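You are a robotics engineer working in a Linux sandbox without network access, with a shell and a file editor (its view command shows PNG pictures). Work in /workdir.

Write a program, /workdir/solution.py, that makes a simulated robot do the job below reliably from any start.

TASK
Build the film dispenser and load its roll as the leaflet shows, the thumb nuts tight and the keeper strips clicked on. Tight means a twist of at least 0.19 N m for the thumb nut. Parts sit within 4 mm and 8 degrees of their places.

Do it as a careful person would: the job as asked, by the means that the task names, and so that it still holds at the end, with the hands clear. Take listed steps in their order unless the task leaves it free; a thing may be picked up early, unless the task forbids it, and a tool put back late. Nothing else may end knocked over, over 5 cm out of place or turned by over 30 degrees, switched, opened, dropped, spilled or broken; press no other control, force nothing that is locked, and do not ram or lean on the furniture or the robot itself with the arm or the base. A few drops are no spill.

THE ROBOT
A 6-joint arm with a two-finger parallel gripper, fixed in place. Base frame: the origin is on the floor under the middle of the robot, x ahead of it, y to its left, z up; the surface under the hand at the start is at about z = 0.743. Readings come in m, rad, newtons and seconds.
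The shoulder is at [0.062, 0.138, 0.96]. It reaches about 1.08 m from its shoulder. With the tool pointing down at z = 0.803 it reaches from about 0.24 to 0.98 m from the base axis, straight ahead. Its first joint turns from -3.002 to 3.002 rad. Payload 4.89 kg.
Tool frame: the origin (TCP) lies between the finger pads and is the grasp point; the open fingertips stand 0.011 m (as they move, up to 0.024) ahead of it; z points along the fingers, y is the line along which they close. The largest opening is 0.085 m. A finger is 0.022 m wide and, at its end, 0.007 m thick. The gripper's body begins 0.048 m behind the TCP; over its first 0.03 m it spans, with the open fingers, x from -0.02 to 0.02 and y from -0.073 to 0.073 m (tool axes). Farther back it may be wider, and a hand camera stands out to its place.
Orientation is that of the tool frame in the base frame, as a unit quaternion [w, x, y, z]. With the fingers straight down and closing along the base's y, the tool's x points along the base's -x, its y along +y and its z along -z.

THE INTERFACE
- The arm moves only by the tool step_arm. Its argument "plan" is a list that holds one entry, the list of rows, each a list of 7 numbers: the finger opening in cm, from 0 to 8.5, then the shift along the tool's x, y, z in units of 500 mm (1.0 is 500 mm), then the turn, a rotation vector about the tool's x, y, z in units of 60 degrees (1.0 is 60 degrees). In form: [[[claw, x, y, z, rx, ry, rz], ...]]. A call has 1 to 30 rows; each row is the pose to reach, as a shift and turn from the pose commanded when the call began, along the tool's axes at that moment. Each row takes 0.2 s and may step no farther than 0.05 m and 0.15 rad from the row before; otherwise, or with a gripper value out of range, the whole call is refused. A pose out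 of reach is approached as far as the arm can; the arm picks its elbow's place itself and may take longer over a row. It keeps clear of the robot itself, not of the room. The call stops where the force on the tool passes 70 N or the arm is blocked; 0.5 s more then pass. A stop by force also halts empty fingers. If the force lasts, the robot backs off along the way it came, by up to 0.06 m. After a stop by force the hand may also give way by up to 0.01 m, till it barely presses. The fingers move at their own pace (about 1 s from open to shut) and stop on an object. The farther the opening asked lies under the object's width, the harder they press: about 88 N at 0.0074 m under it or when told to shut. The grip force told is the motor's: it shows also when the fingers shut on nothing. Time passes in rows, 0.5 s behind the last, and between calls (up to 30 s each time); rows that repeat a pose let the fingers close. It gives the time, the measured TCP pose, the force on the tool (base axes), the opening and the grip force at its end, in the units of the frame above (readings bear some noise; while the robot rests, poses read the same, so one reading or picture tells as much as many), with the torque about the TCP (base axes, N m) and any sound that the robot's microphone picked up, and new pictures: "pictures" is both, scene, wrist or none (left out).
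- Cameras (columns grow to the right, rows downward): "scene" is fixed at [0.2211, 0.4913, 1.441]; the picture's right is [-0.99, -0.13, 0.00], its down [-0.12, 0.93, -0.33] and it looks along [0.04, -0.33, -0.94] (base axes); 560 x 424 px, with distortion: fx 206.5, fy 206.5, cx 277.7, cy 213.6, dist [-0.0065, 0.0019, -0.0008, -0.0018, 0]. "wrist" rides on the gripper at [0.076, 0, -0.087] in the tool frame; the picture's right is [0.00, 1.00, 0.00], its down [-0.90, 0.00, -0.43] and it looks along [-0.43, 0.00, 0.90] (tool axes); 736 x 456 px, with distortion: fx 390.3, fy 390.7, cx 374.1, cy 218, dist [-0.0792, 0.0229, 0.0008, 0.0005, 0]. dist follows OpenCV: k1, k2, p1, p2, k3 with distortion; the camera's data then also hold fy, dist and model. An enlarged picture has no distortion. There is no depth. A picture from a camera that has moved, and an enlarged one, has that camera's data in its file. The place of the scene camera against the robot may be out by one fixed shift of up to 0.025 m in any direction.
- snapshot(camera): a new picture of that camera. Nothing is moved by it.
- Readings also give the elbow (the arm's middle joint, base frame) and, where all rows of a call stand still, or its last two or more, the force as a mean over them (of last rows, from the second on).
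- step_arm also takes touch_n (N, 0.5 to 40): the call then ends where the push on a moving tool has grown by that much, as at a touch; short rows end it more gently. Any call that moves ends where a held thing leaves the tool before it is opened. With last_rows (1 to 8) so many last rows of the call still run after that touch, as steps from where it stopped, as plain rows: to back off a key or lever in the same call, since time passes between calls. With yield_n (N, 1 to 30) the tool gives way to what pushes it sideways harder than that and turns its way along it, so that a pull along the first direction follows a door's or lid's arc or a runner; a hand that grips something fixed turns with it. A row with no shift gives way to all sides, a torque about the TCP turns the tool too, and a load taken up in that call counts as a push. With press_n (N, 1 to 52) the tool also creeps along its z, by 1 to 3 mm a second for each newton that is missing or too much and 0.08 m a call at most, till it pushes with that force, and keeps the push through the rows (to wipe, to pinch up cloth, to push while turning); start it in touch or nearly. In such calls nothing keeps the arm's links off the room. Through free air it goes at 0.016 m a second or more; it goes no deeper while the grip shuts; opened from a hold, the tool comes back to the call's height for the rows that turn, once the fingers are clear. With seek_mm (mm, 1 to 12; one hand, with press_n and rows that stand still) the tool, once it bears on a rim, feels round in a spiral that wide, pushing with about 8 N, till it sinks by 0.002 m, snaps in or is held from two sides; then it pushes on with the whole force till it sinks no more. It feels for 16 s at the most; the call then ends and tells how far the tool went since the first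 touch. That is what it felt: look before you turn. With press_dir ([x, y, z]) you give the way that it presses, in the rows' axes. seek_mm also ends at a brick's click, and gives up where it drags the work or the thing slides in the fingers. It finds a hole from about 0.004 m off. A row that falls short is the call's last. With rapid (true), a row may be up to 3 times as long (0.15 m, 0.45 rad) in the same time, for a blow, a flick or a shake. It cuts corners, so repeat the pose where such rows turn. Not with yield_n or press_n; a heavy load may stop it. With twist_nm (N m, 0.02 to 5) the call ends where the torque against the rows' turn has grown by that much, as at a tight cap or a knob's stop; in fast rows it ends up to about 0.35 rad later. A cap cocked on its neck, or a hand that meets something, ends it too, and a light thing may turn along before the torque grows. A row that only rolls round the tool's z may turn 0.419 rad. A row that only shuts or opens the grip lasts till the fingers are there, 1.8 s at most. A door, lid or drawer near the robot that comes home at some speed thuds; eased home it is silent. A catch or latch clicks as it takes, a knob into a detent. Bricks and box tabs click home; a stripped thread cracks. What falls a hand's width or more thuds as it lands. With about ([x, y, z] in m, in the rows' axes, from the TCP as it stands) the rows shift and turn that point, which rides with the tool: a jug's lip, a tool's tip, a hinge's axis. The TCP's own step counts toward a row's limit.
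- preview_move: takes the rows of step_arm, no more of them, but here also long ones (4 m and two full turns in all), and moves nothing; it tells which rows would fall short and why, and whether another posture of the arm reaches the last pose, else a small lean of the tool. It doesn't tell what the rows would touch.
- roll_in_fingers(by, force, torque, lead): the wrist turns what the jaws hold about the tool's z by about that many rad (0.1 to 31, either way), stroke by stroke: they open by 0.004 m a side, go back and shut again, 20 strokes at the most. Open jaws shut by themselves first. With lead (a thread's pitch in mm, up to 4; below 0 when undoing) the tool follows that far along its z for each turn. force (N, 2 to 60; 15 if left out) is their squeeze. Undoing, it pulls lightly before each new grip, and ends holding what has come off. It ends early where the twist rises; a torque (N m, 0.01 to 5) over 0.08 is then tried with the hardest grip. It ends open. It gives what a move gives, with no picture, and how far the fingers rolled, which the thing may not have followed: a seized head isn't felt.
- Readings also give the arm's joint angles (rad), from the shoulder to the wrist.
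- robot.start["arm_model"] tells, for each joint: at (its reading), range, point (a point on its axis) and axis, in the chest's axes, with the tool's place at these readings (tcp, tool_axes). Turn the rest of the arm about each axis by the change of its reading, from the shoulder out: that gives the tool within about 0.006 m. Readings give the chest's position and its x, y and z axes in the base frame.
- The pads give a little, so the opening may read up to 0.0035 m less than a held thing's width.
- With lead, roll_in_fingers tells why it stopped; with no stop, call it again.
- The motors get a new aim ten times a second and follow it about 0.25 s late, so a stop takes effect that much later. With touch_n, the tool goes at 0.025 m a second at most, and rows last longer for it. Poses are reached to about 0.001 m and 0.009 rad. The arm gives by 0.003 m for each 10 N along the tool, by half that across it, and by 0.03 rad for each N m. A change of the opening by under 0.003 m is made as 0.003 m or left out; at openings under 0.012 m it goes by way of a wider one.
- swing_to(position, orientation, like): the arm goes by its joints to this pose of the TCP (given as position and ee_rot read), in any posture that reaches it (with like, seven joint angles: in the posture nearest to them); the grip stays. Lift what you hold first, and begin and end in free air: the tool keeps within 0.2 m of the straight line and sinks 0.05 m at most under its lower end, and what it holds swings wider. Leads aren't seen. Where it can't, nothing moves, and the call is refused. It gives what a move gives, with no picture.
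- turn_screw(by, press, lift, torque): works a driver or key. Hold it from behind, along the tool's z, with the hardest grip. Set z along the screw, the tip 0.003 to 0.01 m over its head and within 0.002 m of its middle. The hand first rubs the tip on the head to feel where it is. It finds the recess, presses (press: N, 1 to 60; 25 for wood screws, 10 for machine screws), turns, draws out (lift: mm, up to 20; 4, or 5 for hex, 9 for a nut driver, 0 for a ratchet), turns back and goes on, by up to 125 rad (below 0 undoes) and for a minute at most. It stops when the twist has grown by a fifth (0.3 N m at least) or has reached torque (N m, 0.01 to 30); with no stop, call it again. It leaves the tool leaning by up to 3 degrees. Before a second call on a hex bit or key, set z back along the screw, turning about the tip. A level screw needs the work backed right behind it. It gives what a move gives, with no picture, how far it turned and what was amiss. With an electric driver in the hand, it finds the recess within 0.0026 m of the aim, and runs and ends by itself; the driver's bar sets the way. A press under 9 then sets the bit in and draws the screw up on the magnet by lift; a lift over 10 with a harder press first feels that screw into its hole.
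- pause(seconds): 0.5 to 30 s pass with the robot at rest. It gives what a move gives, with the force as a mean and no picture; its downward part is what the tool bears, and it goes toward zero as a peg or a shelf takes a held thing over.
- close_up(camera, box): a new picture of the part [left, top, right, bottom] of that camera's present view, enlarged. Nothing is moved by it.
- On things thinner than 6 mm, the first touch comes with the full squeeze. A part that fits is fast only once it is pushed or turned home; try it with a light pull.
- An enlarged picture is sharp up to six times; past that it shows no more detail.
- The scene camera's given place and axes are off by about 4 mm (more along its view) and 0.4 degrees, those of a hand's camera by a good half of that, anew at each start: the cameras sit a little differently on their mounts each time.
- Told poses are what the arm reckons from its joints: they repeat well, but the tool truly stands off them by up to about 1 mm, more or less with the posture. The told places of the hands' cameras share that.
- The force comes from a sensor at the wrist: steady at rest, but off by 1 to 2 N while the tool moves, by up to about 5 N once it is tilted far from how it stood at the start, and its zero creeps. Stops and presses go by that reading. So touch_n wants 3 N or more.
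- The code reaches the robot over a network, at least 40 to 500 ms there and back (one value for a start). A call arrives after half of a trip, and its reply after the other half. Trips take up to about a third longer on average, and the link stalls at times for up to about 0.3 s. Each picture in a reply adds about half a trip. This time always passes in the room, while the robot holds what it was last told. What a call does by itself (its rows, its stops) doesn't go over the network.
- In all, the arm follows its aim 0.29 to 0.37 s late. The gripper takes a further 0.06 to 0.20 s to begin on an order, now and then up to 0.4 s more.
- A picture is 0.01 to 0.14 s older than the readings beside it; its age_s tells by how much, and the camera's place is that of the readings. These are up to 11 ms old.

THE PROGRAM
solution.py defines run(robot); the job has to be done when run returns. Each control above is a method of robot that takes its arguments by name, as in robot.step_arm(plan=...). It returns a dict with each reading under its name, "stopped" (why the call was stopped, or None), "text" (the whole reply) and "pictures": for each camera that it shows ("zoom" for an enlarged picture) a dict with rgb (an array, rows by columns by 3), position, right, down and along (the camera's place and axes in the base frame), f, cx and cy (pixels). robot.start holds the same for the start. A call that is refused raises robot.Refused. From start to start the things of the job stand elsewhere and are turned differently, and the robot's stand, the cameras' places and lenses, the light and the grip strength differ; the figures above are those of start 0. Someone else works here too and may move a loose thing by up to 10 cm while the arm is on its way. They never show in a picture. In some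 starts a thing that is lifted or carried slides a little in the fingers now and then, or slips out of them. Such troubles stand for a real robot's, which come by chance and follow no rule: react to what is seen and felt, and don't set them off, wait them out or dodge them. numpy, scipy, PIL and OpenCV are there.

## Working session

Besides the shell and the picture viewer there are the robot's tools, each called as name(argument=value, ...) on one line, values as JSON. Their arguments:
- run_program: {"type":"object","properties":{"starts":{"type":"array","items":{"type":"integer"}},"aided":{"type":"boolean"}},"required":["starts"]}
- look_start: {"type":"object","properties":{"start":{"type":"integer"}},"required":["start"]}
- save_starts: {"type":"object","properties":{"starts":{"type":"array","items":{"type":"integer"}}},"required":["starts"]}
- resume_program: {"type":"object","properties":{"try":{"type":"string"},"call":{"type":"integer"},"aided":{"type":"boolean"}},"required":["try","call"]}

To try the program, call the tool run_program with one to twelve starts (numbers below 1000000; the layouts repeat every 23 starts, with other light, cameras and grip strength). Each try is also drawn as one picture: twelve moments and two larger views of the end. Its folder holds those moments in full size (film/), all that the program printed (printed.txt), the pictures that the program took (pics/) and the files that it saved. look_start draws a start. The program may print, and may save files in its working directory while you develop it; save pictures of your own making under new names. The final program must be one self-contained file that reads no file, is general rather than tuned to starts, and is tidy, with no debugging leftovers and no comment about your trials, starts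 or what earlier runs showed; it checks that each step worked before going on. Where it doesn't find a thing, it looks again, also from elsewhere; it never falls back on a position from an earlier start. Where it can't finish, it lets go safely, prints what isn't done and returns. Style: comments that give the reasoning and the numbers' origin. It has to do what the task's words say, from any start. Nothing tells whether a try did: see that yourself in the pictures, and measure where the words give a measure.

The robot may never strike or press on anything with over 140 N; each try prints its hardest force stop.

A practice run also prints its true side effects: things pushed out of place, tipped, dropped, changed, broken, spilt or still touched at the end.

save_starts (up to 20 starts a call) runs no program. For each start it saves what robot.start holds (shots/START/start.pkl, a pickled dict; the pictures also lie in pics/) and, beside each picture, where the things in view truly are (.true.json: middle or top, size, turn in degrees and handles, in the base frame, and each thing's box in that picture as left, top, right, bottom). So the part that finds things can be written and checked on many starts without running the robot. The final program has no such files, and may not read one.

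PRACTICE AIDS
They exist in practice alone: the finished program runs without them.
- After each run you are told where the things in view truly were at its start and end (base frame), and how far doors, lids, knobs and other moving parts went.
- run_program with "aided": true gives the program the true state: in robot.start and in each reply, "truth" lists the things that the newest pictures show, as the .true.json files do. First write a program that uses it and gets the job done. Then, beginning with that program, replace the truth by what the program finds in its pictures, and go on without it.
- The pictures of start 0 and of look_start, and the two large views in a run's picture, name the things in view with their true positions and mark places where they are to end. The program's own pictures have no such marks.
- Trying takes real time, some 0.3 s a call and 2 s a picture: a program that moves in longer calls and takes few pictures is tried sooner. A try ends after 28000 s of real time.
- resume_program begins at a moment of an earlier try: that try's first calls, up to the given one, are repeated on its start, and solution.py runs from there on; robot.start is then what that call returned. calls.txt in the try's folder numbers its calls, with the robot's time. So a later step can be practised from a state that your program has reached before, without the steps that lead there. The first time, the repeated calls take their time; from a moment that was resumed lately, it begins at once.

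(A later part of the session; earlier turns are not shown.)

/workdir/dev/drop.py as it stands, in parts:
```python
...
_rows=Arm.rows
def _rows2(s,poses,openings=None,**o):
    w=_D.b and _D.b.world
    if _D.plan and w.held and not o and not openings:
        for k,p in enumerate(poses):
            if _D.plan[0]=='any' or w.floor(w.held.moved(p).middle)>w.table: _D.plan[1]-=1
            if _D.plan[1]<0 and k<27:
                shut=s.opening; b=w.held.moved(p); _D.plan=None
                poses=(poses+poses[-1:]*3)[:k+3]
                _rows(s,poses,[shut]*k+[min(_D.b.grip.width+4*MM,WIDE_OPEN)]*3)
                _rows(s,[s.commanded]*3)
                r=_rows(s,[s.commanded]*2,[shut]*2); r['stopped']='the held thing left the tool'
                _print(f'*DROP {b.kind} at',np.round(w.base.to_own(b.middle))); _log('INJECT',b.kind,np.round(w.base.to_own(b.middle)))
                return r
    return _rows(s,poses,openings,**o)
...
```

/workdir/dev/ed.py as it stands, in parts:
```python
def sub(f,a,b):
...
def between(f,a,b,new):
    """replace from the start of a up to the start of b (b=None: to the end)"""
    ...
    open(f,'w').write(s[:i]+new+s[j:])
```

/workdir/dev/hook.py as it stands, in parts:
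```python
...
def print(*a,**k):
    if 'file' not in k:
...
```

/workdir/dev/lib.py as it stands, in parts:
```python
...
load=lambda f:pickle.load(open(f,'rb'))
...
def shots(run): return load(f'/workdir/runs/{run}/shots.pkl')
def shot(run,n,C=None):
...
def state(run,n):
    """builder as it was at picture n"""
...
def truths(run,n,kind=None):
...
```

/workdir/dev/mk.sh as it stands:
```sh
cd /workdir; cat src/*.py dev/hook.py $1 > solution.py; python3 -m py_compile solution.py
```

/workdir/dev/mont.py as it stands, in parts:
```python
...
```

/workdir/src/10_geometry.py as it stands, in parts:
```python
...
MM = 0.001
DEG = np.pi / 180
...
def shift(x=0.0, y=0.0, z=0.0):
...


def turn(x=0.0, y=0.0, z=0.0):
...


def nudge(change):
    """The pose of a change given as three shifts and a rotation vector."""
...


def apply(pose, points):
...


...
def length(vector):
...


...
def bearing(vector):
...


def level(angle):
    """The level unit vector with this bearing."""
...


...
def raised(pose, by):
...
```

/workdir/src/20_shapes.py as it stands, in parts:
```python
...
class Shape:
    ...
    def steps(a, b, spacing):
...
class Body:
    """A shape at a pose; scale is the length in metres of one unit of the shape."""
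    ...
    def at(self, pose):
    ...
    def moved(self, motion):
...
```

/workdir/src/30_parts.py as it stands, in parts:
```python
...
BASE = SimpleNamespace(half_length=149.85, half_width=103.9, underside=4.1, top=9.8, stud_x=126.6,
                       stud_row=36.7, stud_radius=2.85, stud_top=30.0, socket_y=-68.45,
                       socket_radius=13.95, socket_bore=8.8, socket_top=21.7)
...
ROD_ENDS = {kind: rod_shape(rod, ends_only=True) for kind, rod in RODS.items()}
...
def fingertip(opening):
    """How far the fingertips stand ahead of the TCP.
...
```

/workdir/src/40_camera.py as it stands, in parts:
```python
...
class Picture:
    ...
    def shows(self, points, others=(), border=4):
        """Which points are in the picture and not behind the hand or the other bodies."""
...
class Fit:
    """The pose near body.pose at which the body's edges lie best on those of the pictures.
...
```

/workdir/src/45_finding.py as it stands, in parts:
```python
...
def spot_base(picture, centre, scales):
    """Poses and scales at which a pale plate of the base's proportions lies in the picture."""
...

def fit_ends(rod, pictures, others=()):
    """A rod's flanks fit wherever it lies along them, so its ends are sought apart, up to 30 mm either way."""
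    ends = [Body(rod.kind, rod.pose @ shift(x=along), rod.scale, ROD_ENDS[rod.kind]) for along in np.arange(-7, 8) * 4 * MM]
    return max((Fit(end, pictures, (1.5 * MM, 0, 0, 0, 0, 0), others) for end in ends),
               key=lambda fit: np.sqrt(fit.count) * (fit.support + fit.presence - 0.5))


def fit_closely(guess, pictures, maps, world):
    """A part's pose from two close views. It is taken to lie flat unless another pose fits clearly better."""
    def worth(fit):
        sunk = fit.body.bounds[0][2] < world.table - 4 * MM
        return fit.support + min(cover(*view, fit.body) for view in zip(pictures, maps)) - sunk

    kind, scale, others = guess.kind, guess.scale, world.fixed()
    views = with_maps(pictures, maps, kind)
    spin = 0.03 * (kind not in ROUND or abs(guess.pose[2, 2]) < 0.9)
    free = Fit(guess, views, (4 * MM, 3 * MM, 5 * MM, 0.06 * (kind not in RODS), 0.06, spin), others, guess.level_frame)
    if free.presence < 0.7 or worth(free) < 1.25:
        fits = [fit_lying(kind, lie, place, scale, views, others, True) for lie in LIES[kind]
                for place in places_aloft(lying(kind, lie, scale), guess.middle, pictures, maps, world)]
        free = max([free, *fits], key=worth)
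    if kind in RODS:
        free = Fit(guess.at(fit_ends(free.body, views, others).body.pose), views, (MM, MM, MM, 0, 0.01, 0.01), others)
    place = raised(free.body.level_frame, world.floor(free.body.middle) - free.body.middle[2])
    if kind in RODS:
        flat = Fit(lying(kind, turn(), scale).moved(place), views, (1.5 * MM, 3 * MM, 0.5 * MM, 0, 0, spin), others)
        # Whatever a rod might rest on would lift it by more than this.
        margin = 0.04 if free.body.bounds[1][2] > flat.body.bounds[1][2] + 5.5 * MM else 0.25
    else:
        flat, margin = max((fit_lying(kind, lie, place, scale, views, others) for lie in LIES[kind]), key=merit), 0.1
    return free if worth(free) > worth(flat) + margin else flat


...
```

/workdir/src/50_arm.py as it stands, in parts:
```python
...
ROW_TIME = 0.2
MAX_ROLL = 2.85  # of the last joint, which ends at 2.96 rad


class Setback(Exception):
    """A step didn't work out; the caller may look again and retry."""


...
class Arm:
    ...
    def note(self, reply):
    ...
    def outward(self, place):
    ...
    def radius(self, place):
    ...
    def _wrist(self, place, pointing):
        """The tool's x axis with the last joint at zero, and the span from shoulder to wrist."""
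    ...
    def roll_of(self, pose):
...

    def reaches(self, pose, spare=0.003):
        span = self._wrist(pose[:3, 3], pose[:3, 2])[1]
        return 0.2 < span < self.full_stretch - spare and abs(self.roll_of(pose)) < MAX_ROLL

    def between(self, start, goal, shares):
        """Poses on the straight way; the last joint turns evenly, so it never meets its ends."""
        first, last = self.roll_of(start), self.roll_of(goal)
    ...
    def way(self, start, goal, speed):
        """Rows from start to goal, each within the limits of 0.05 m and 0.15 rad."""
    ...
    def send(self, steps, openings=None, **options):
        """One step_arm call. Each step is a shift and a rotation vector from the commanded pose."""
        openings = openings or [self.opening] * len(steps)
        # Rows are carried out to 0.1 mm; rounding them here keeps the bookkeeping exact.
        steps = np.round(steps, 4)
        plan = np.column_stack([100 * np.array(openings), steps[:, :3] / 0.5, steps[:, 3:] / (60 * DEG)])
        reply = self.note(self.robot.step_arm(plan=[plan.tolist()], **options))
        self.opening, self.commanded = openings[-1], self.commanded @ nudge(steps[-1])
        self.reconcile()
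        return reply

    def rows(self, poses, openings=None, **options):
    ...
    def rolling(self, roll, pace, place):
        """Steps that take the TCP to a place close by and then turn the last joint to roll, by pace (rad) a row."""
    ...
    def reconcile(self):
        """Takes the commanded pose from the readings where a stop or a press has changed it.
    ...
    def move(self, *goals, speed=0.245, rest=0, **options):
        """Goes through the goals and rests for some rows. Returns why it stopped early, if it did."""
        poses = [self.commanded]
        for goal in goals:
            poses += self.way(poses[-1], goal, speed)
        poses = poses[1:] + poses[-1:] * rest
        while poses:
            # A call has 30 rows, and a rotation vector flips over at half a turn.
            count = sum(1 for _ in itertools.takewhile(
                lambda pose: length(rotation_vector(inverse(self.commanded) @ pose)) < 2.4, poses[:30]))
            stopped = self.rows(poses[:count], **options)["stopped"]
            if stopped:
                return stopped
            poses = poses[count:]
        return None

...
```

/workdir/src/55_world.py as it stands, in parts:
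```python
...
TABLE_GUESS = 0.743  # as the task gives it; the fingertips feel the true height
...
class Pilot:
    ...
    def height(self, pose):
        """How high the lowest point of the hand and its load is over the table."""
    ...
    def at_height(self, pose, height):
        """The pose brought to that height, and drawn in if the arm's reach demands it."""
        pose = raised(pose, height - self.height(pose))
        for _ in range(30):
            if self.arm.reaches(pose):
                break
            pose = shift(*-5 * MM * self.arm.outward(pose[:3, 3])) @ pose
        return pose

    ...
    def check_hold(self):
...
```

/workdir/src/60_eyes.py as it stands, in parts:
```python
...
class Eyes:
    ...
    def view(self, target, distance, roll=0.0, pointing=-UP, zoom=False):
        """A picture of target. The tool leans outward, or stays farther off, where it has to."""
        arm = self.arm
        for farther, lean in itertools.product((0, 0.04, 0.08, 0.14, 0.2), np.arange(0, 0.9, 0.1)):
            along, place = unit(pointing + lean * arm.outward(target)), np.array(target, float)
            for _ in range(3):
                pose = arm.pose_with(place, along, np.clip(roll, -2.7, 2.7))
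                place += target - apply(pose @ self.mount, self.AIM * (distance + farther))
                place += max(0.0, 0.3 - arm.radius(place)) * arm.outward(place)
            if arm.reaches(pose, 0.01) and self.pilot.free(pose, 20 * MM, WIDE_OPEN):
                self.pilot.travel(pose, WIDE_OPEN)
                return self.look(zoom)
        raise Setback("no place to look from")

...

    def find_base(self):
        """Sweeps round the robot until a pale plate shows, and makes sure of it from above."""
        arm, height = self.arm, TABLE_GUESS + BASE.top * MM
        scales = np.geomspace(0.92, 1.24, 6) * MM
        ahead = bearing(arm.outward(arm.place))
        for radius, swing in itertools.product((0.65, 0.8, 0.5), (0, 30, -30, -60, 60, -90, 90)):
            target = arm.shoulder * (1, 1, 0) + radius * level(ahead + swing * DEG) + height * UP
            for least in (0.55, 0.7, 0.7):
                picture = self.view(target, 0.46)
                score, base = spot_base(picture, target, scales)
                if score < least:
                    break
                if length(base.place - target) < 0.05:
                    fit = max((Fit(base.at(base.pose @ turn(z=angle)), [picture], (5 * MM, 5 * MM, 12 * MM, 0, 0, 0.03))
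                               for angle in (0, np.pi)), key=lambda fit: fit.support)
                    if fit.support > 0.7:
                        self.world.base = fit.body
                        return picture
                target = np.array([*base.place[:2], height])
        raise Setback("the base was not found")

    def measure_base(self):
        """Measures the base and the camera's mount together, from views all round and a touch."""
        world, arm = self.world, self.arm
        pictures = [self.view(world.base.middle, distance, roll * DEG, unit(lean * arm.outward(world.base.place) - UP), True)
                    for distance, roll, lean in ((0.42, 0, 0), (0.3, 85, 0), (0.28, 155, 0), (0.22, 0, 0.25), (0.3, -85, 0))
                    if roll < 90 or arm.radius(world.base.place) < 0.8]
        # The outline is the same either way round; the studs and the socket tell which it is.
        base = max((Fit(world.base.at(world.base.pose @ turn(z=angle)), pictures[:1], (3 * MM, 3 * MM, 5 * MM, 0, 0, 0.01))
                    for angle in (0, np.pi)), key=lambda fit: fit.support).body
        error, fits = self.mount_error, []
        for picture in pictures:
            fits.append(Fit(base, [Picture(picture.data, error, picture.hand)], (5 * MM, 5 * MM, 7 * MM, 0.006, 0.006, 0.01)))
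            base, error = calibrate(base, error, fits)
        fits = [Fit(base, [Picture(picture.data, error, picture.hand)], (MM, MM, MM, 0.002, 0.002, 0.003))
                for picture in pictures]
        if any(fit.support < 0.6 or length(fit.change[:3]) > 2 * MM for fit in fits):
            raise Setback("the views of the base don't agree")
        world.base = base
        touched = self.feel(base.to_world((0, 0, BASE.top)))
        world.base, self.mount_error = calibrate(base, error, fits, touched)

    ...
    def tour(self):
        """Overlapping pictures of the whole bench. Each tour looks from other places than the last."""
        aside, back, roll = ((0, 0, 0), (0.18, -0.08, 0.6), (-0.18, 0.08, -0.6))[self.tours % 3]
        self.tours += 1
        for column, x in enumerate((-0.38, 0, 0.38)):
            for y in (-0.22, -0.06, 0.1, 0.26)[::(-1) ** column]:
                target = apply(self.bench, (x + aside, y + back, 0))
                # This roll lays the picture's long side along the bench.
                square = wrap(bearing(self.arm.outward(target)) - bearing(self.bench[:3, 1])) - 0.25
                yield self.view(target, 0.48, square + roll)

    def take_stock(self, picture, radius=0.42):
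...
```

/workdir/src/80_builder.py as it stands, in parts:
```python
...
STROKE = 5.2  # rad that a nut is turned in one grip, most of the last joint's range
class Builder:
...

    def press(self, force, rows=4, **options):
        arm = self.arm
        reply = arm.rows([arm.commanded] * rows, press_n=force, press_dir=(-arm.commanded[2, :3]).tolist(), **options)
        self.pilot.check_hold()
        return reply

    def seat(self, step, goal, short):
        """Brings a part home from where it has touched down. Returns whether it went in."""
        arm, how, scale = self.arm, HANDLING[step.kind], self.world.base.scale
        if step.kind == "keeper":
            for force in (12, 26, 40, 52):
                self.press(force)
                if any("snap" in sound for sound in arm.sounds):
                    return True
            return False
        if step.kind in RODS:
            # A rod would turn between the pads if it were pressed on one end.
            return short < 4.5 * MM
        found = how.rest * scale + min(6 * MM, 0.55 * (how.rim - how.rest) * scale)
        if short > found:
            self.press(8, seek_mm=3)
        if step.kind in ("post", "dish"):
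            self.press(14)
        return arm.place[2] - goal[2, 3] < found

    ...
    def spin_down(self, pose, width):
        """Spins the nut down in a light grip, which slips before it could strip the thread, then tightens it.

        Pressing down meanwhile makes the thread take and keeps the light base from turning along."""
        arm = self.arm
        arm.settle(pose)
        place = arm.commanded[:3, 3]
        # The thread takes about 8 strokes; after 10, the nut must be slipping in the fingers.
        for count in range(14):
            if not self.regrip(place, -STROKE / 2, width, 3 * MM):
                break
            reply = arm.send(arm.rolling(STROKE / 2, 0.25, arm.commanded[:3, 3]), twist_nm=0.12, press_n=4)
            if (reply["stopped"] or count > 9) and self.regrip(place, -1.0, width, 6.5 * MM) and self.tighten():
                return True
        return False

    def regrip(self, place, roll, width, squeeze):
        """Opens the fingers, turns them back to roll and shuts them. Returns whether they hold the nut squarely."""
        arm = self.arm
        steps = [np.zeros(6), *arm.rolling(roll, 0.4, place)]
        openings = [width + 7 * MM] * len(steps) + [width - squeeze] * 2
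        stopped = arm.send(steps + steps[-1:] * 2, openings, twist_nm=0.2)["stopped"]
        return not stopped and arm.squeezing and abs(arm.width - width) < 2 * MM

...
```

```bash
cd /workdir; cat > dev/t13.py <<'E'
import sys,re; sys.path.insert(0,'dev')
from lib import *
out=[]
for f in sorted(glob.glob('runs/03[014]_*/log.txt')):
    run=f.split('/')[1]
    if not glob.glob(f'runs/{run}/shots.pkl'): continue
    ns=sorted({int(m) for m in re.findall(r'fit locate_held (?:bar|roller|roll) .* pic \[(\d+)',open(f).read())})
    for n in ns:
        B=state(run,n); pic=shot(run,n); arm=B.arm; part=B.world.held.moved(arm.pose)
        T=truths(run,n,part.kind)
        if not T: continue
        t=min(T,key=lambda t:length(part.place-t['centre']))
        pads=arm.pose@shift(z=fingertip(arm.width)-6*MM)
        rod=Fit(part,[pic],(MM,0.6*MM,0.6*MM,0.004,0.008,0.006),frame=pads).body
        rows=[]
        for along in np.arange(-7,8)*4*MM:
            fit=Fit(Body(rod.kind,rod.pose@shift(x=along),rod.scale,ROD_ENDS[rod.kind]),[pic],(1.5*MM,0,0,0,0,0))
            rows.append([(fit.body.place-rod.place)@rod.pose[:3,0]/MM,(fit.body.place-t['centre'])@rod.pose[:3,0]/MM,fit.count,fit.support,fit.presence])
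        out.append((run,n,part.kind,np.array(rows)))
    shots.cache_clear()
pickle.dump(out,open('dev/ends.pkl','wb'))
E
time python3 dev/t13.py; python3 - <<'E'
import pickle,numpy as np
np.set_printoptions(suppress=True,precision=2,linewidth=200)
O=pickle.load(open('/workdir/dev/ends.pkl','rb')); print(len(O))
R=[]
for run,n,k,r in O:
    s=np.sqrt(r[:,2])*(r[:,3]+r[:,4]-0.5); good=abs(r[:,1])<2.5
    if not good.any(): print('nogood',run,n,k); continue
    R.append((s[good].max()/max(s[~good].max(),.01),run,n,k,r[good][s[good].argmax()],r[~good][s[~good].argmax()]))
for x in sorted(R,key=lambda x:x[0])[:16]: print('%.2f'%x[0],*x[1:])
print('true shifts',np.sort([abs(x[4][0]) for x in R])[-14:])
E
```

```text
119
0.46 031_start11 659 bar [ 3.99  1.6  76.    0.26  0.47] [-1.24 -3.64 75.    0.35  0.67]
0.78 034_start232 564 bar [-12.44   0.06  57.     0.51   0.56] [ 2.81 15.3  57.    0.51  0.72]
0.80 034_start232 572 bar [-16.53   0.35  57.     0.56   0.61] [-0.01 16.88 55.    0.62  0.75]
0.91 034_start232 560 bar [-0.    0.31 57.    0.58  0.65] [12.82 13.13 59.    0.64  0.64]
0.93 034_start231 727 bar [-0.01 -0.55 56.    0.5   0.64] [28.   27.47 12.    1.    1.  ]
0.96 034_start232 582 bar [-16.13  -0.59  57.     0.58   0.61] [-0.   15.53 55.    0.58  0.65]
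1.00 034_start231 729 bar [-28.1   -0.91  54.     0.52   0.61] [ 4.   31.2  12.    0.92  0.92]
1.04 034_start237 574 bar [ 0.1   0.4  57.    0.63  0.74] [10.63 10.93 60.    0.63  0.68]
1.05 031_start7 613 bar [ 0.   -0.01 58.    0.62  0.69] [28.   27.99 18.    0.89  1.  ]
1.06 031_start11 541 roller [ 0.   -0.37 88.    0.62  0.81] [11.88 11.5  82.    0.71  0.71]
1.07 034_start231 731 bar [ 0.   -1.18 54.    0.61  0.65] [28.   26.82 12.    1.    1.  ]
1.07 034_start237 417 roller [-0.    0.35 85.    0.71  0.81] [10.92 11.27 87.    0.7   0.74]
1.08 030_start24 663 roll [  0.     0.92 209.     0.56   0.84] [ -5.14  -4.22 217.     0.58   0.74]
1.16 030_start20 578 bar [-0.02  1.   58.    0.66  0.78] [28.   29.02 18.    0.94  1.  ]
1.16 034_start232 500 roller [ 0.02  0.03 86.    0.67  0.84] [12.1  12.11 85.    0.66  0.72]
1.17 031_start7 523 roller [ 0.   -0.15 87.    0.67  0.8 ] [ 9.65  9.49 83.    0.65  0.7 ]
true shifts [ 0.04  0.04  0.05  0.1   0.98  1.46  1.65  1.65  1.86  3.99 12.44 16.13 16.53 28.1 ]
real	0m46.439s
user	1m21.307s
sys	0m0.591s
```

```bash
cd /workdir; python3 - <<'E'
exec(open('dev/ed.py').read())
between(45,'def fit_ends(','def fit_closely','''def fit_ends(rod, pictures, others=()):
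    """A rod's flanks fit wherever it lies along them, so its ends are sought apart, up to 30 mm either way.

    A shoulder can pass for the end of a pin, so another place than the expected one has to fit clearly better."""
    fits = {k: Fit(Body(rod.kind, rod.pose @ shift(x=4 * k * MM), rod.scale, ROD_ENDS[rod.kind]),
                   pictures, (1.5 * MM, 0, 0, 0, 0, 0), others) for k in range(-7, 8)}
    scores = {k: np.sqrt(fit.count) * (fit.support + fit.presence - 0.5) * (0.75 if k else 1) for k, fit in fits.items()}
    return fits[max(scores, key=scores.get)]


''')
sub(80,'''            # A rod would turn between the pads if it were pressed on one end.
            return short < 4.5 * MM''','''            # A rod droops in the fingers, so its far end touches down early. Beside its slot it would stop 17 mm short.
            return short < 9 * MM''')
sub(50,'''    def reaches(self, pose, spare=0.003):
        span = self._wrist(pose[:3, 3], pose[:3, 2])[1]
        return 0.2 < span < self.full_stretch - spare and abs(self.roll_of(pose)) < MAX_ROLL
''','''    def reaches(self, pose, spare=0.003):
        span, knuckle = self._wrist(pose[:3, 3], pose[:3, 2])[1], apply(pose, (0, 0, -self.hand_link))
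        nearest = np.interp(bearing(self.outward(knuckle)) / DEG, *zip(*NEAREST_TO_STAND))
        return (0.2 < span < self.full_stretch - spare and self.radius(knuckle) > nearest + spare
                and abs(self.roll_of(pose)) < MAX_ROLL)
''')
sub(50,'''MAX_ROLL = 2.85  # of the last joint, which ends at 2.96 rad
''','''MAX_ROLL = 2.85  # of the last joint, which ends at 2.96 rad
# The robot's stand has a mast at its right rear. The arm meets it 80 degrees to the right, and the
# elbow does as the hand is drawn in on the left. These are bearings (degrees) and the wrist's least
# distance from the first joint there (m), as preview_move gives them, with 20 mm to spare.
NEAREST_TO_STAND = ((-79, 2.0), (-78, 0.2), (46, 0.2), (56, 0.36), (75, 0.42), (130, 0.54))
''')
sub(50,'''        reply = self.note(self.robot.step_arm(plan=[plan.tolist()], **options))
        self.opening, self.commanded = openings[-1], self.commanded @ nudge(steps[-1])
        self.reconcile()
        return reply
''','''        reply = self.note(self.robot.step_arm(plan=[plan.tolist()], **options))
        self.opening, self.commanded = openings[-1], self.commanded @ nudge(steps[-1])
        self.reconcile()
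        return reply["stopped"] or ("a row fell short" if "out of reach" in reply["text"] else None)
''')
sub(50,'''        """One step_arm call. Each step is a shift and a rotation vector from the commanded pose."""''',
'''        """One step_arm call; each step is a shift and a rotation vector from the commanded pose.

        Returns why the arm stopped early, if it did."""''')
sub(50,'''self.rows(poses[:count], **options)["stopped"]''','''self.rows(poses[:count], **options)''')
sub(80,'''        reply = arm.rows([arm.commanded] * rows, press_n=force, press_dir=(-arm.commanded[2, :3]).tolist(), **options)
        self.pilot.check_hold()
        return reply
''','''        arm.rows([arm.commanded] * 4, press_n=force, press_dir=(-arm.commanded[2, :3]).tolist(), **options)
        self.pilot.check_hold()
''')
sub(80,'def press(self, force, rows=4, **options):','def press(self, force, **options):')
sub(80,'''            reply = arm.send(arm.rolling(STROKE / 2, 0.25, arm.commanded[:3, 3]), twist_nm=0.12, press_n=4)
            if (reply["stopped"] or count > 9) and''','''            stopped = arm.send(arm.rolling(STROKE / 2, 0.25, arm.commanded[:3, 3]), twist_nm=0.12, press_n=4)
            if (stopped or count > 9) and''')
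sub(80,'''twist_nm=0.2)["stopped"]''','''twist_nm=0.2)''')
sub(55,'''        """The pose brought to that height, and drawn in if the arm's reach demands it."""
        pose = raised(pose, height - self.height(pose))
        for _ in range(30):
            if self.arm.reaches(pose):
                break
            pose = shift(*-5 * MM * self.arm.outward(pose[:3, 3])) @ pose
''','''        """The pose brought to that height, and toward the middle of the arm's reach if that demands it."""
        pose = raised(pose, height - self.height(pose))
        for _ in range(30):
            if self.arm.reaches(pose):
                break
            pose = shift(*np.copysign(5 * MM, 0.6 - self.arm.radius(pose[:3, 3])) * self.arm.outward(pose[:3, 3])) @ pose
''')
sub(60,'''        """A picture of target. The tool leans outward, or stays farther off, where it has to."""
        arm = self.arm
        for farther, lean in itertools.product((0, 0.04, 0.08, 0.14, 0.2), np.arange(0, 0.9, 0.1)):
''','''        """A picture of target. The tool leans outward or inward, or stays farther off, where it has to."""
        arm = self.arm
        leans = (0, 0.1, -0.1, 0.2, -0.2, 0.3, -0.3, 0.4, 0.5, 0.6, 0.7, 0.8)
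        for farther, lean in itertools.product((0, 0.04, 0.08, 0.14, 0.2), leans):
''')
E
grep -n '\["stopped"\]\|= arm.rows\|= self.rows\|= arm.send\|self.press(' src/*.py; sed -n 1,74p src/10_geometry.py | grep -n "def " ; sed -n 1,250p src/45_finding.py
```

```text
src/50_arm.py:114:        return reply["stopped"] or ("a row fell short" if "out of reach" in reply["text"] else None)
src/50_arm.py:146:            stopped = self.rows(poses[:count], **options)
src/80_builder.py:200:                self.press(force)
src/80_builder.py:209:            self.press(8, seek_mm=3)
src/80_builder.py:211:            self.press(14)
src/80_builder.py:237:            stopped = arm.send(arm.rolling(STROKE / 2, 0.25, arm.commanded[:3, 3]), twist_nm=0.12, press_n=4)
src/80_builder.py:247:        stopped = arm.send(steps + steps[-1:] * 2, openings, twist_nm=0.2)
10:def make_pose(place=(0, 0, 0), axes=None):
18:def shift(x=0.0, y=0.0, z=0.0):
22:def turn(x=0.0, y=0.0, z=0.0):
26:def nudge(change):
31:def apply(pose, points):
35:def rotation_vector(pose):
39:def length(vector):
43:def unit(vector):
48:def wrap(angle, period=2 * np.pi):
52:def bearing(vector):
56:def level(angle):
61:def turn_onto(start, goal):
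67:def turned_about(pose, point, rotation):
71:def raised(pose, by):
# --------------------------------------------------------------------------
# Finding things in a picture.
# --------------------------------------------------------------------------

class TopView:
    """A picture seen from straight above: a square of cells on the level plane through centre."""

    def __init__(self, picture, centre, radius, cell):
        self.centre, self.cell, self.middle = np.array(centre, float), cell, int(radius / cell)
        across, along = np.meshgrid(*2 * [np.arange(-self.middle, self.middle + 1) * cell])
        self.points = self.centre + np.dstack([across, along, 0 * across])
        self.pixels = picture.project(self.points)
        self.seen = (picture.contains(self.pixels) & (np.hypot(across, along) < radius)
                     & (sample(picture.hand_mask, self.pixels) == 0))

    def of(self, image):
        return sample(image, self.pixels) * self.seen

    def patches(self, likeness, size, turns, least, most):
        """Up to most patches of this length and width that stand out in the map likeness (0 to 1).

        A patch scores its mean likeness, less that just beside it and that just beyond its ends,
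        so a larger or longer area of the same colour scores low. Gives (score, pose) for each."""
        long, wide = (2 * int(round(side / self.cell / 2 - 0.5)) + 1 for side in size)
        rim = 2 * max(2, int(8 * MM / self.cell))
        found, likeness = [], likeness.astype(np.float32)
        while len(found) < most and likeness.sum() > least * long * wide:
            best = (least, None, None)
            for angle in np.arange(turns) * np.pi / turns:
                spin = cv2.getRotationMatrix2D((self.middle, self.middle), angle / DEG, 1)
                spun = cv2.warpAffine(likeness, spin, likeness.shape)
                inside, wider, longer = (cv2.boxFilter(spun, -1, box, normalize=False)
                                         for box in ((long, wide), (long, wide + rim), (long + rim, wide)))
                score = inside / (long * wide) - (0.6 * (wider - inside) / long + 0.4 * (longer - inside) / wide) / rim
                _, top, _, at = cv2.minMaxLoc(score)
                if top > best[0]:
                    best = (top, angle, cv2.invertAffineTransform(spin) @ (*at, 1))
            score, angle, at = best
            if at is None:
                break
            found.append((score, shift(*self.centre) @ shift(*(at - self.middle) * self.cell) @ turn(z=angle)))
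            outline = cv2.boxPoints((tuple(at), (long + 2, wide + 2), angle / DEG))
            cv2.fillConvexPoly(likeness, outline.round().astype(np.int32), 0)
        return found


def ramp(value, low, high):
    """0 at low, 1 at high, even between."""
    return np.clip((value - low) / (high - low), 0, 1)


def spot_base(picture, centre, scales):
    """Poses and scales at which a pale plate of the base's proportions lies in the picture."""
    view = TopView(picture, centre, 0.48, 4 * MM)
    # The base is pale in all three colours and the table is not, whatever the colour cast.
    dullest = view.of(picture.rgb.min(2).astype(np.float32))
    dark, pale = np.percentile(dullest[view.seen], [25, 93])
    likeness = ramp(dullest, 0.7 * dark + 0.3 * pale, 0.45 * dark + 0.55 * pale + 1)
    found = [(score, Body("base", raised(pose, -BASE.top * scale), scale)) for scale in scales
             for score, pose in view.patches(likeness, 2 * scale * np.array([BASE.half_length, BASE.half_width]),
                                             45, 0.5, 1)]
    return max(found, key=lambda entry: entry[0], default=(0, None))


def calibrate(base, mount_error, fits, touched=None):
    """The base's pose and scale and the camera's mount error that explain all these fits at once.

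    touched is a point of the plate's top that the fingertips have felt."""
    edges = []
    for probe in (fit.probes[0] for fit in fits):
        on_edge, offsets = probe.matches(1.5)
        pixels = probe.pixels + offsets[:, None] * probe.normals
        edges.append((probe.picture, probe.points[on_edge], pixels[on_edge], probe.normals[on_edge]))

    def changed(x):
        return Body("base", base.pose @ nudge(x[:6]), base.scale * (1 + x[6])), mount_error @ nudge(x[7:])

    def misses(x):
        body, error = changed(x)
        # In pixels; the other terms are weighed so that their usual error counts as one pixel.
        terms = [((picture.to_pixels(apply(inverse(picture.told @ error), body.to_world(points))) - pixels)
                  * normals).sum(1) for picture, points, pixels, normals in edges]
        terms += [error[:3, 3] / (6 * MM), rotation_vector(error) / 0.008, body.pose[2, :2] / 0.002,
                  (body.place - base.place) / 0.03]
        if touched is not None:
            terms.append(np.full(100, body.to_own(touched)[2] - BASE.top))
        return np.concatenate(terms)

    return changed(least_squares(misses, np.zeros(13), x_scale=MM, loss="soft_l1", f_scale=0.5).x)


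class Colours:
    """Tells the parts from the table by their tint: the logarithms of red and of blue over green.

    The base's plate is taken as white, which removes the camera's colour cast. The tints are
    then about: table (-0.35, 0.05), cheek (-0.5, 0.6), dish (-0.7, -0.5), roller (0.55, -1),
    post (0.15, -0.8), the wooden rest (0.2, -0.4), the film CREAM and the other parts GREY.
    The limits below lie between these."""

    GREY, CREAM = np.array([(-0.03, 0.04), (-0.01, -0.07)], np.float32)

    def __init__(self, picture, base):
        view = TopView(picture, base.place, 0.25, 4 * MM)
        colours = sample(picture.rgb, view.pixels)
        gap = base.distance(view.points + BASE.top * base.scale * UP)
        self.white = np.median(colours[view.seen & (gap < 2 * MM)], 0).astype(np.float32)
        tints = self._split(colours[view.seen & (gap > 15 * MM)])[:, :2]
        strength = length(tints - self.GREY)
        self.table = np.median(tints[strength >= min(0.12, np.median(strength))], 0)

    def _split(self, rgb):
        red, green, blue = np.moveaxis(np.log(rgb / self.white + 0.03), -1, 0)
        return np.stack([red - green, blue - green, green], -1)

    def maps(self, picture):
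        """For each kind of thing, how much each pixel looks like it (0 to 1)."""
        split = self._split(cv2.GaussianBlur(picture.rgb.astype(np.float32), (0, 0), 0.7))
        tint, red, blue = split[..., :2], split[..., 0], split[..., 1]
        bare = (length(tint - self.table) < 0.5 * length(self.table - self.GREY)) & (picture.hand_mask == 0)
        bare = cv2.morphologyEx(bare.astype(np.uint8), cv2.MORPH_OPEN, disc(2))
        # Sheen and shade change the table's look, so parts are compared with the table near them.
        usual = np.array([*self.table, np.median(split[..., 2][bare >= bare.max()])], np.float32)
        weight = cv2.blur(bare.astype(np.float32), (151, 151))[..., None]
        table = (cv2.blur(split * bare[..., None], (151, 151)) + 0.01 * usual) / (weight + 0.01)
        grey, cream = (ramp(length(tint - own) / length(table[..., :2] - own), 0.7, 0.4)
                       for own in (self.GREY, self.CREAM))
        light, bluer = split[..., 2] - table[..., 2], blue - table[..., 1]
        return {"table": bare, "bar": grey, "nut": grey * ramp(light, 0.2, 0.0),
                "keeper": grey * ramp(light, 0.0, 0.25), "roll": cream * ramp(light, -0.2, 0.0),
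                "cheek": ramp(bluer, 0.1, 0.25), "roller": ramp(red, 0.2, 0.35),
                "dish": ramp(bluer, -0.08, -0.18) * ramp(red, -0.1, -0.25),
                "post": ramp(blue, -0.2, -0.4) * ramp(np.abs(red - 0.1), 0.35, 0.25),
                "wood": ramp(red, 0.0, 0.1) * ramp(blue, -0.08, -0.2)}


def spot_table(pictures, colours, centre):
    """The outline of the table's top, as rows of x and y."""
    views = [TopView(picture, centre, 0.8, 8 * MM) for picture in pictures]
    times_bare = sum(view.of(colours.maps(picture)["table"]) for view, picture in zip(views, pictures))
    bare = times_bare > 0.4 * sum(view.seen for view in views)
    outlines = cv2.findContours(cv2.morphologyEx(bare.astype(np.uint8), cv2.MORPH_CLOSE, disc(5)),
                                cv2.RETR_EXTERNAL, cv2.CHAIN_APPROX_SIMPLE)[0]
    columns, rows = max(outlines, key=cv2.contourArea)[:, 0].T
    return views[0].points[rows, columns, :2].astype(np.float32)


def spot_leaflet(pictures, colours, base, outward):
    """The leaflet on its easel, as a board to keep clear of, or None.

    Its foot is the longest straight border, facing the robot, of the large white area that no
    picture shows as table. The board is 0.32 m tall and leans back by about 35 degrees; 28 are
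    assumed to be safe."""
    views = [TopView(picture, base.place + 0.15 * outward, 0.65, 4 * MM) for picture in pictures]
    paper, table = np.zeros((2, *views[0].seen.shape))
    for picture, view in zip(pictures, views):
        maps = colours.maps(picture)
        paper += view.of(maps["keeper"] * (1 - picture.silhouette([base], 3)))
        table += view.of(maps["table"])
    times_seen = sum(view.seen for view in views)
    area = cv2.morphologyEx((paper > 0.3 * times_seen).astype(np.uint8), cv2.MORPH_CLOSE, disc(5))
    area[(table > 0.5 * times_seen) | (base.distance(views[0].points) < 8 * MM)] = 0
    outlines = cv2.findContours(area, cv2.RETR_EXTERNAL, cv2.CHAIN_APPROX_NONE)[0]
    area = cv2.morphologyEx(cv2.drawContours(area, outlines, -1, 1, -1), cv2.MORPH_OPEN, disc(9))
    outlines = cv2.findContours(area, cv2.RETR_EXTERNAL, cv2.CHAIN_APPROX_NONE)[0]
    if not outlines:
        return None
    columns, rows = max(outlines, key=cv2.contourArea)[:, 0].T
    border = views[0].points[rows, columns]
    lines = []
    for angle in bearing(outward) + np.arange(-45, 46) * DEG:
        depth = border @ level(angle)
        near = np.abs(depth - np.arange(depth.min(), depth.min() + 0.06, 2 * MM)[:, None]) < 4 * MM
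        on_line = near[near.sum(1).argmax()]
        lines.append((on_line.sum(), angle, depth[on_line].mean()))
    _, angle, depth = max(lines)
    foot = shift(*depth * level(angle)[:2], base.place[2]) @ turn(z=angle - np.pi / 2)
    along, back, _ = apply(inverse(foot), border).T / MM
    shape = Shape()
    shape.box((along[np.abs(back) < 15].min() - 10, 0, 0), (along[np.abs(back) < 15].max() + 10, 150, 330))
    return Body("leaflet", foot @ turn(x=-28 * DEG), MM, shape)


def loose_maps(picture, colours, world):
    """The colour maps without the things that are known to stand fixed.

    On the plate, grey parts don't show by their tint. There, whatever has edges that the base and
    its fitted parts don't account for is taken for one."""
    maps, fitted, base = colours.maps(picture), world.on_base(), world.base
    plate, covered = picture.silhouette([base], 2), picture.silhouette(fitted, 2)
    pixel = base.distance(picture.eye) / picture.focal[0]
    known = np.zeros_like(plate)
    for skin in skins_of(base.shape)[1:]:
        cv2.fillConvexPoly(known, cv2.convexHull(picture.project(base.to_world(skin)).round().astype(np.int32)), 1)
    plain = cv2.erode(plate, disc(2 + 4 * MM / pixel)) > cv2.dilate(known | covered | picture.hand_mask, disc(2 * MM / pixel))
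    across, down, grain = picture.slopes(1)
    edges = (np.hypot(across.mean(2), down.mean(2)) > 0.008 + 1.5 * grain) & plain
    tabletop = np.zeros_like(plate)
    bare = cv2.findNonZero(cv2.morphologyEx(maps["table"], cv2.MORPH_OPEN, disc(7)) | plate)
    if bare is not None:
        tabletop = cv2.dilate(cv2.fillConvexPoly(tabletop, cv2.convexHull(bare), 1), disc(2))
    tabletop &= 1 - picture.silhouette([world.leaflet], 2)
    for kind in LIES:
        alike = GREY_KINDS if kind in GREY_KINDS else (kind,)
        if kind in GREY_KINDS:
            wide = np.ptp(lying(kind, turn(), base.scale).skin[:, 1])
            stray = cv2.morphologyEx(edges.astype(np.uint8), cv2.MORPH_CLOSE, disc(0.6 * wide / pixel))
            maps[kind] = maps[kind] * np.where(plate > picture.silhouette(fitted), stray, 1)
        maps[kind] = (maps[kind] * (tabletop > picture.silhouette([part for part in fitted if part.kind in alike], 3))
                      ).astype(np.float32)
    return maps


def fit_lying(kind, lie, place, scale, pictures, others=(), loosely=False):
    """The best fit of a part that lies that way at about this level pose, either way round.

    loosely lets it lean as well, as on an edge or another part."""
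    body = lying(kind, lie, scale)
    long, wide, _ = body.bounds[1] - body.bounds[0]
    if kind in ROUND:
        turns, spin = (1, 0) if abs(lie[2, 2]) > 0.9 else (8, 0.25)
    else:
        turns, spin = 1 if kind in RODS else 2, 0.25 * wide / long + 0.03
    spread = np.array([3 * MM + 0.1 * wide, 3 * MM + 0.1 * wide, MM, 0, 0, spin])
    if kind in RODS:
        # A rod may lie on the table, on its rest 10 mm higher, or with one end on each.
        place, spread = raised(place, 5 * MM), spread + (0.2 * wide, 0, 3 * MM, 0, 0.03, 0)
    if loosely:
        spread += (0, 0, 4 * MM, 0.15 * (kind not in RODS), 0.12, 0)
    return max((Fit(body.moved(place @ turn(z=angle)), pictures, spread, others, place)
                for angle in np.arange(turns) * 2 * np.pi / turns), key=merit)


def merit(fit):
    """Ranks fits of a part in different lies, by the edges found less those missed.

    The count matters because one lie may have all the edges of another and some more."""
    return np.sqrt(fit.count) * (fit.support - 0.5) * (1.1 if upright(fit.body) else 1)


def with_maps(pictures, maps, kind):
    """What to fit a loose part to.

    A shiny rod's flank may be as dark as the table, while its gloss and its shadow have strong edges.
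    So its colour map is used too: as a fourth colour, and by itself."""
    if kind not in RODS:
        return pictures
    layers = [100 * 4 ** m[kind] for m in maps]
    return [view for picture, layer in zip(pictures, layers)
            for view in (picture.showing(picture.rgb, layer), picture.showing(layer, layer))]
```

```bash
cd /workdir; python3 - <<'E'
exec(open('dev/ed.py').read())
between(60,'    def find_base(self):','    def measure_base','''    def find_base(self):
        """Sweeps round the robot until the base shows. Returns a picture of it."""
        arm = self.arm
        ahead = bearing(arm.outward(arm.place))
        for radius, swing in itertools.product((0.65, 0.8, 0.5), (0, 30, -30, 60, -60, 90, -90)):
            with contextlib.suppress(Setback):
                return self.home_in(arm.shoulder + radius * level(ahead + swing * DEG))
        raise Setback("the base was not found")

    def home_in(self, place):
        """Looks for a pale plate round place and makes sure from above that it is the base."""
        for least in (0.55, 0.7, 0.7):
            target = np.array([*place[:2], TABLE_GUESS + BASE.top * MM])
            picture = self.view(target, 0.46)
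            score, base = spot_base(picture, target, np.geomspace(0.92, 1.24, 6) * MM)
            if score < least:
                break
            place = base.place
            if length(place - target) < 0.05:
                fit = fit_either_way(base, [picture], (5 * MM, 5 * MM, 12 * MM, 0, 0, 0.03))
                if fit.support > 0.7:
                    self.world.base = fit.body
                    return picture
        raise Setback("the base is not here")

''')
sub(60,'''        # The outline is the same either way round; the studs and the socket tell which it is.
        base = max((Fit(world.base.at(world.base.pose @ turn(z=angle)), pictures[:1], (3 * MM, 3 * MM, 5 * MM, 0, 0, 0.01))
                    for angle in (0, np.pi)), key=lambda fit: fit.support).body
''','''        base = fit_either_way(world.base, pictures[:1], (3 * MM, 3 * MM, 5 * MM, 0, 0, 0.01)).body
''')
sub(45,'def calibrate(base','''def fit_either_way(base, pictures, spread):
    """The base's outline is the same either way round; the studs and the socket tell which it is."""
    return max((Fit(base.at(base.pose @ turn(z=angle)), pictures, spread) for angle in (0, np.pi)),
               key=lambda fit: fit.support)


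def calibrate(base''')
sub(60,'''                yield self.view(target, 0.48, square + roll)
''','''                with contextlib.suppress(Setback):
                    yield self.view(target, 0.48, square + roll)
''')
sub('dev/drop.py',"r=_rows(s,[s.commanded]*2,[shut]*2); r['stopped']='the held thing left the tool'","_rows(s,[s.commanded]*2,[shut]*2); r='the held thing left the tool'")
E
sed -n 262,390p src/45_finding.py
```

```text
    fits = {k: Fit(Body(rod.kind, rod.pose @ shift(x=4 * k * MM), rod.scale, ROD_ENDS[rod.kind]),
                   pictures, (1.5 * MM, 0, 0, 0, 0, 0), others) for k in range(-7, 8)}
    scores = {k: np.sqrt(fit.count) * (fit.support + fit.presence - 0.5) * (0.75 if k else 1) for k, fit in fits.items()}
    return fits[max(scores, key=scores.get)]


def fit_closely(guess, pictures, maps, world):
    """A part's pose from two close views. It is taken to lie flat unless another pose fits clearly better."""
    def worth(fit):
        sunk = fit.body.bounds[0][2] < world.table - 4 * MM
        return fit.support + min(cover(*view, fit.body) for view in zip(pictures, maps)) - sunk

    kind, scale, others = guess.kind, guess.scale, world.fixed()
    views = with_maps(pictures, maps, kind)
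    spin = 0.03 * (kind not in ROUND or abs(guess.pose[2, 2]) < 0.9)
    free = Fit(guess, views, (4 * MM, 3 * MM, 5 * MM, 0.06 * (kind not in RODS), 0.06, spin), others, guess.level_frame)
    if free.presence < 0.7 or worth(free) < 1.25:
        fits = [fit_lying(kind, lie, place, scale, views, others, True) for lie in LIES[kind]
                for place in places_aloft(lying(kind, lie, scale), guess.middle, pictures, maps, world)]
        free = max([free, *fits], key=worth)
    if kind in RODS:
        free = Fit(guess.at(fit_ends(free.body, views, others).body.pose), views, (MM, MM, MM, 0, 0.01, 0.01), others)
    place = raised(free.body.level_frame, world.floor(free.body.middle) - free.body.middle[2])
    if kind in RODS:
        flat = Fit(lying(kind, turn(), scale).moved(place), views, (1.5 * MM, 3 * MM, 0.5 * MM, 0, 0, spin), others)
        # Whatever a rod might rest on would lift it by more than this.
        margin = 0.04 if free.body.bounds[1][2] > flat.body.bounds[1][2] + 5.5 * MM else 0.25
    else:
        flat, margin = max((fit_lying(kind, lie, place, scale, views, others) for lie in LIES[kind]), key=merit), 0.1
    return free if worth(free) > worth(flat) + margin else flat


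def pocket_down(keeper, pictures):
    """The keeper, turned about its length so that its pocket is on the face where the pictures show one.

    The pocket's end walls make that face's brightness vary lengthwise by over 5 %, against under
    3 % on a plain face. If no face shows this, the pocket is underneath."""
    def turned(body, quarters):
        return body.at(turned_about(body.pose, body.middle, turn(*body.pose[:3, 0] * quarters * np.pi / 2)))

    def unevenness(quarters):
        body = turned(seen, quarters)
        picture = min(pictures, key=lambda picture: unit(picture.eye - body.place) @ body.pose[:3, 2])
        patch = np.dstack(np.meshgrid(np.arange(56, 63.6, 0.25), np.arange(-3.5, 3.6, 0.25), 0))
        ends = [sample(picture.rgb, picture.project(body.to_world(side * patch))) for side in (-1, 1)]
        return min(np.median(np.log(cv2.medianBlur(end, 5).mean(2) + 10).std(1)) for end in ends)

    seen = Fit(keeper, pictures, (MM, MM, MM, 0.05, 0.005, 0.01), frame=keeper.level_frame).body
    *open_to_view, under = sorted(range(4), key=lambda quarters: turned(keeper, quarters).pose[2, 2])
    return turned(keeper, max((0.04, under), *((unevenness(quarters), quarters) for quarters in open_to_view))[1])


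def footprints(view, likeness, body, least, most):
    """(score, level pose under it) of the patches in a top view that are as large as this lying body."""
    long, wide, tall = body.bounds[1] - body.bounds[0]
    turns = 1 if abs(long / wide - 1) < 0.1 else max(18, int(3 * long / wide))
    return [(score, raised(place, -tall / 2)) for score, place in view.patches(likeness, (long, wide), turns, least, most)]


def places_aloft(body, centre, pictures, maps, world):
    """The two likeliest places of a part at unknown height: where its patches in both pictures agree."""
    found = []
    for height in world.table + body.middle[2] + np.arange(0, 0.07, 0.008):
        views = [TopView(picture, (*centre[:2], height), body.bounds[1][0] + 0.05, 2 * MM) for picture in pictures]
        likeness = np.mean([view.of(m[body.kind]) for view, m in zip(views, maps)], 0) ** 2
        found += footprints(views[0], likeness, body, 0.2, 1)
    return [place for _, place in sorted(found, key=lambda entry: -entry[0])[:2]]


def cover(picture, maps, part):
    """How much of the part's place in the picture has its colour."""
    inside = picture.silhouette([part]) > picture.hand_mask
    return maps[part.kind][inside].sum() / max(inside.sum(), 1)


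def spot_wood(picture, maps, centre, radius, world):
    """Points of the rods' wooden rest, which is 13 mm high, round centre."""
    view = TopView(picture, (*centre[:2], world.table + 10 * world.base.scale), radius, 3 * MM)
    wood = maps["wood"] * (1 - picture.silhouette([*world.loose, *world.fixed()], 3))
    points = view.points[cv2.morphologyEx(view.of(wood), cv2.MORPH_OPEN, np.ones((2, 2))) > 0.5]
    points = points[np.array([world.inside_edge(point) > 0 for point in points], bool)]
    return np.vstack([points + height * world.base.scale * UP for height in (3, -1, -5)])


def spot_parts(picture, maps, centre, radius, world):
    """(quality, part) for the loose parts round centre, a point on the table, that the picture shows whole.

    A patch of the right colour and size gives a guess. If the part's edges don't bear it out, it
    remains as a poor one, for a closer look."""
    scale = world.base.scale
    for kind, count in world.missing().items():
        model = lying(kind, turn(), scale)
        long, wide, tall = model.bounds[1] - model.bounds[0]
        view = TopView(picture, centre + tall / 2 * UP, radius, max(2 * MM, wide / 14))
        for score, place in footprints(view, view.of(maps[kind]), model, 0.35, count + 2):
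            ends = apply(place, [(side * (long / 2 + 6 * MM), 0, tall / 2) for side in (-1, 0, 1)])
            if not picture.shows(ends).all() or (length(ends - view.centre) > radius).any():
                continue
            floor = world.floor(place[:3, 3])
            place[:3, 3] = picture.on_level(picture.project(ends[1]), floor + tall / 2) - tall / 2 * UP
            best = (SURE * score, model.moved(place))
            for lie in LIES[kind]:
                fit = fit_lying(kind, lie, place, scale, with_maps([picture], [maps], kind))
                if fit.presence > 0.65 and fit.share_seen > 0.8 and cover(picture, maps, fit.body) > 0.55:
                    sureness = fit.presence if kind in RODS else fit.support * (1 if upright(fit.body) else 0.7)
                    best = max(best, (score * sureness, fit.body), key=lambda entry: entry[0])
                    if fit.support > 0.75:
                        break
            yield best


def same_place(body, other):
    """Whether two sightings cover much the same piece of the table."""
    if length(body.middle - other.middle) > 0.12:
        return False
    other = other.at(raised(other.pose, body.middle[2] - other.middle[2]))
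    return max((a.distance(b.skin) < 4 * MM).mean() for a, b in ((body, other), (other, body))) > 0.4
```

```bash
cd /workdir; sh dev/mk.sh dev/drop.py
```

```text
(no output)
```

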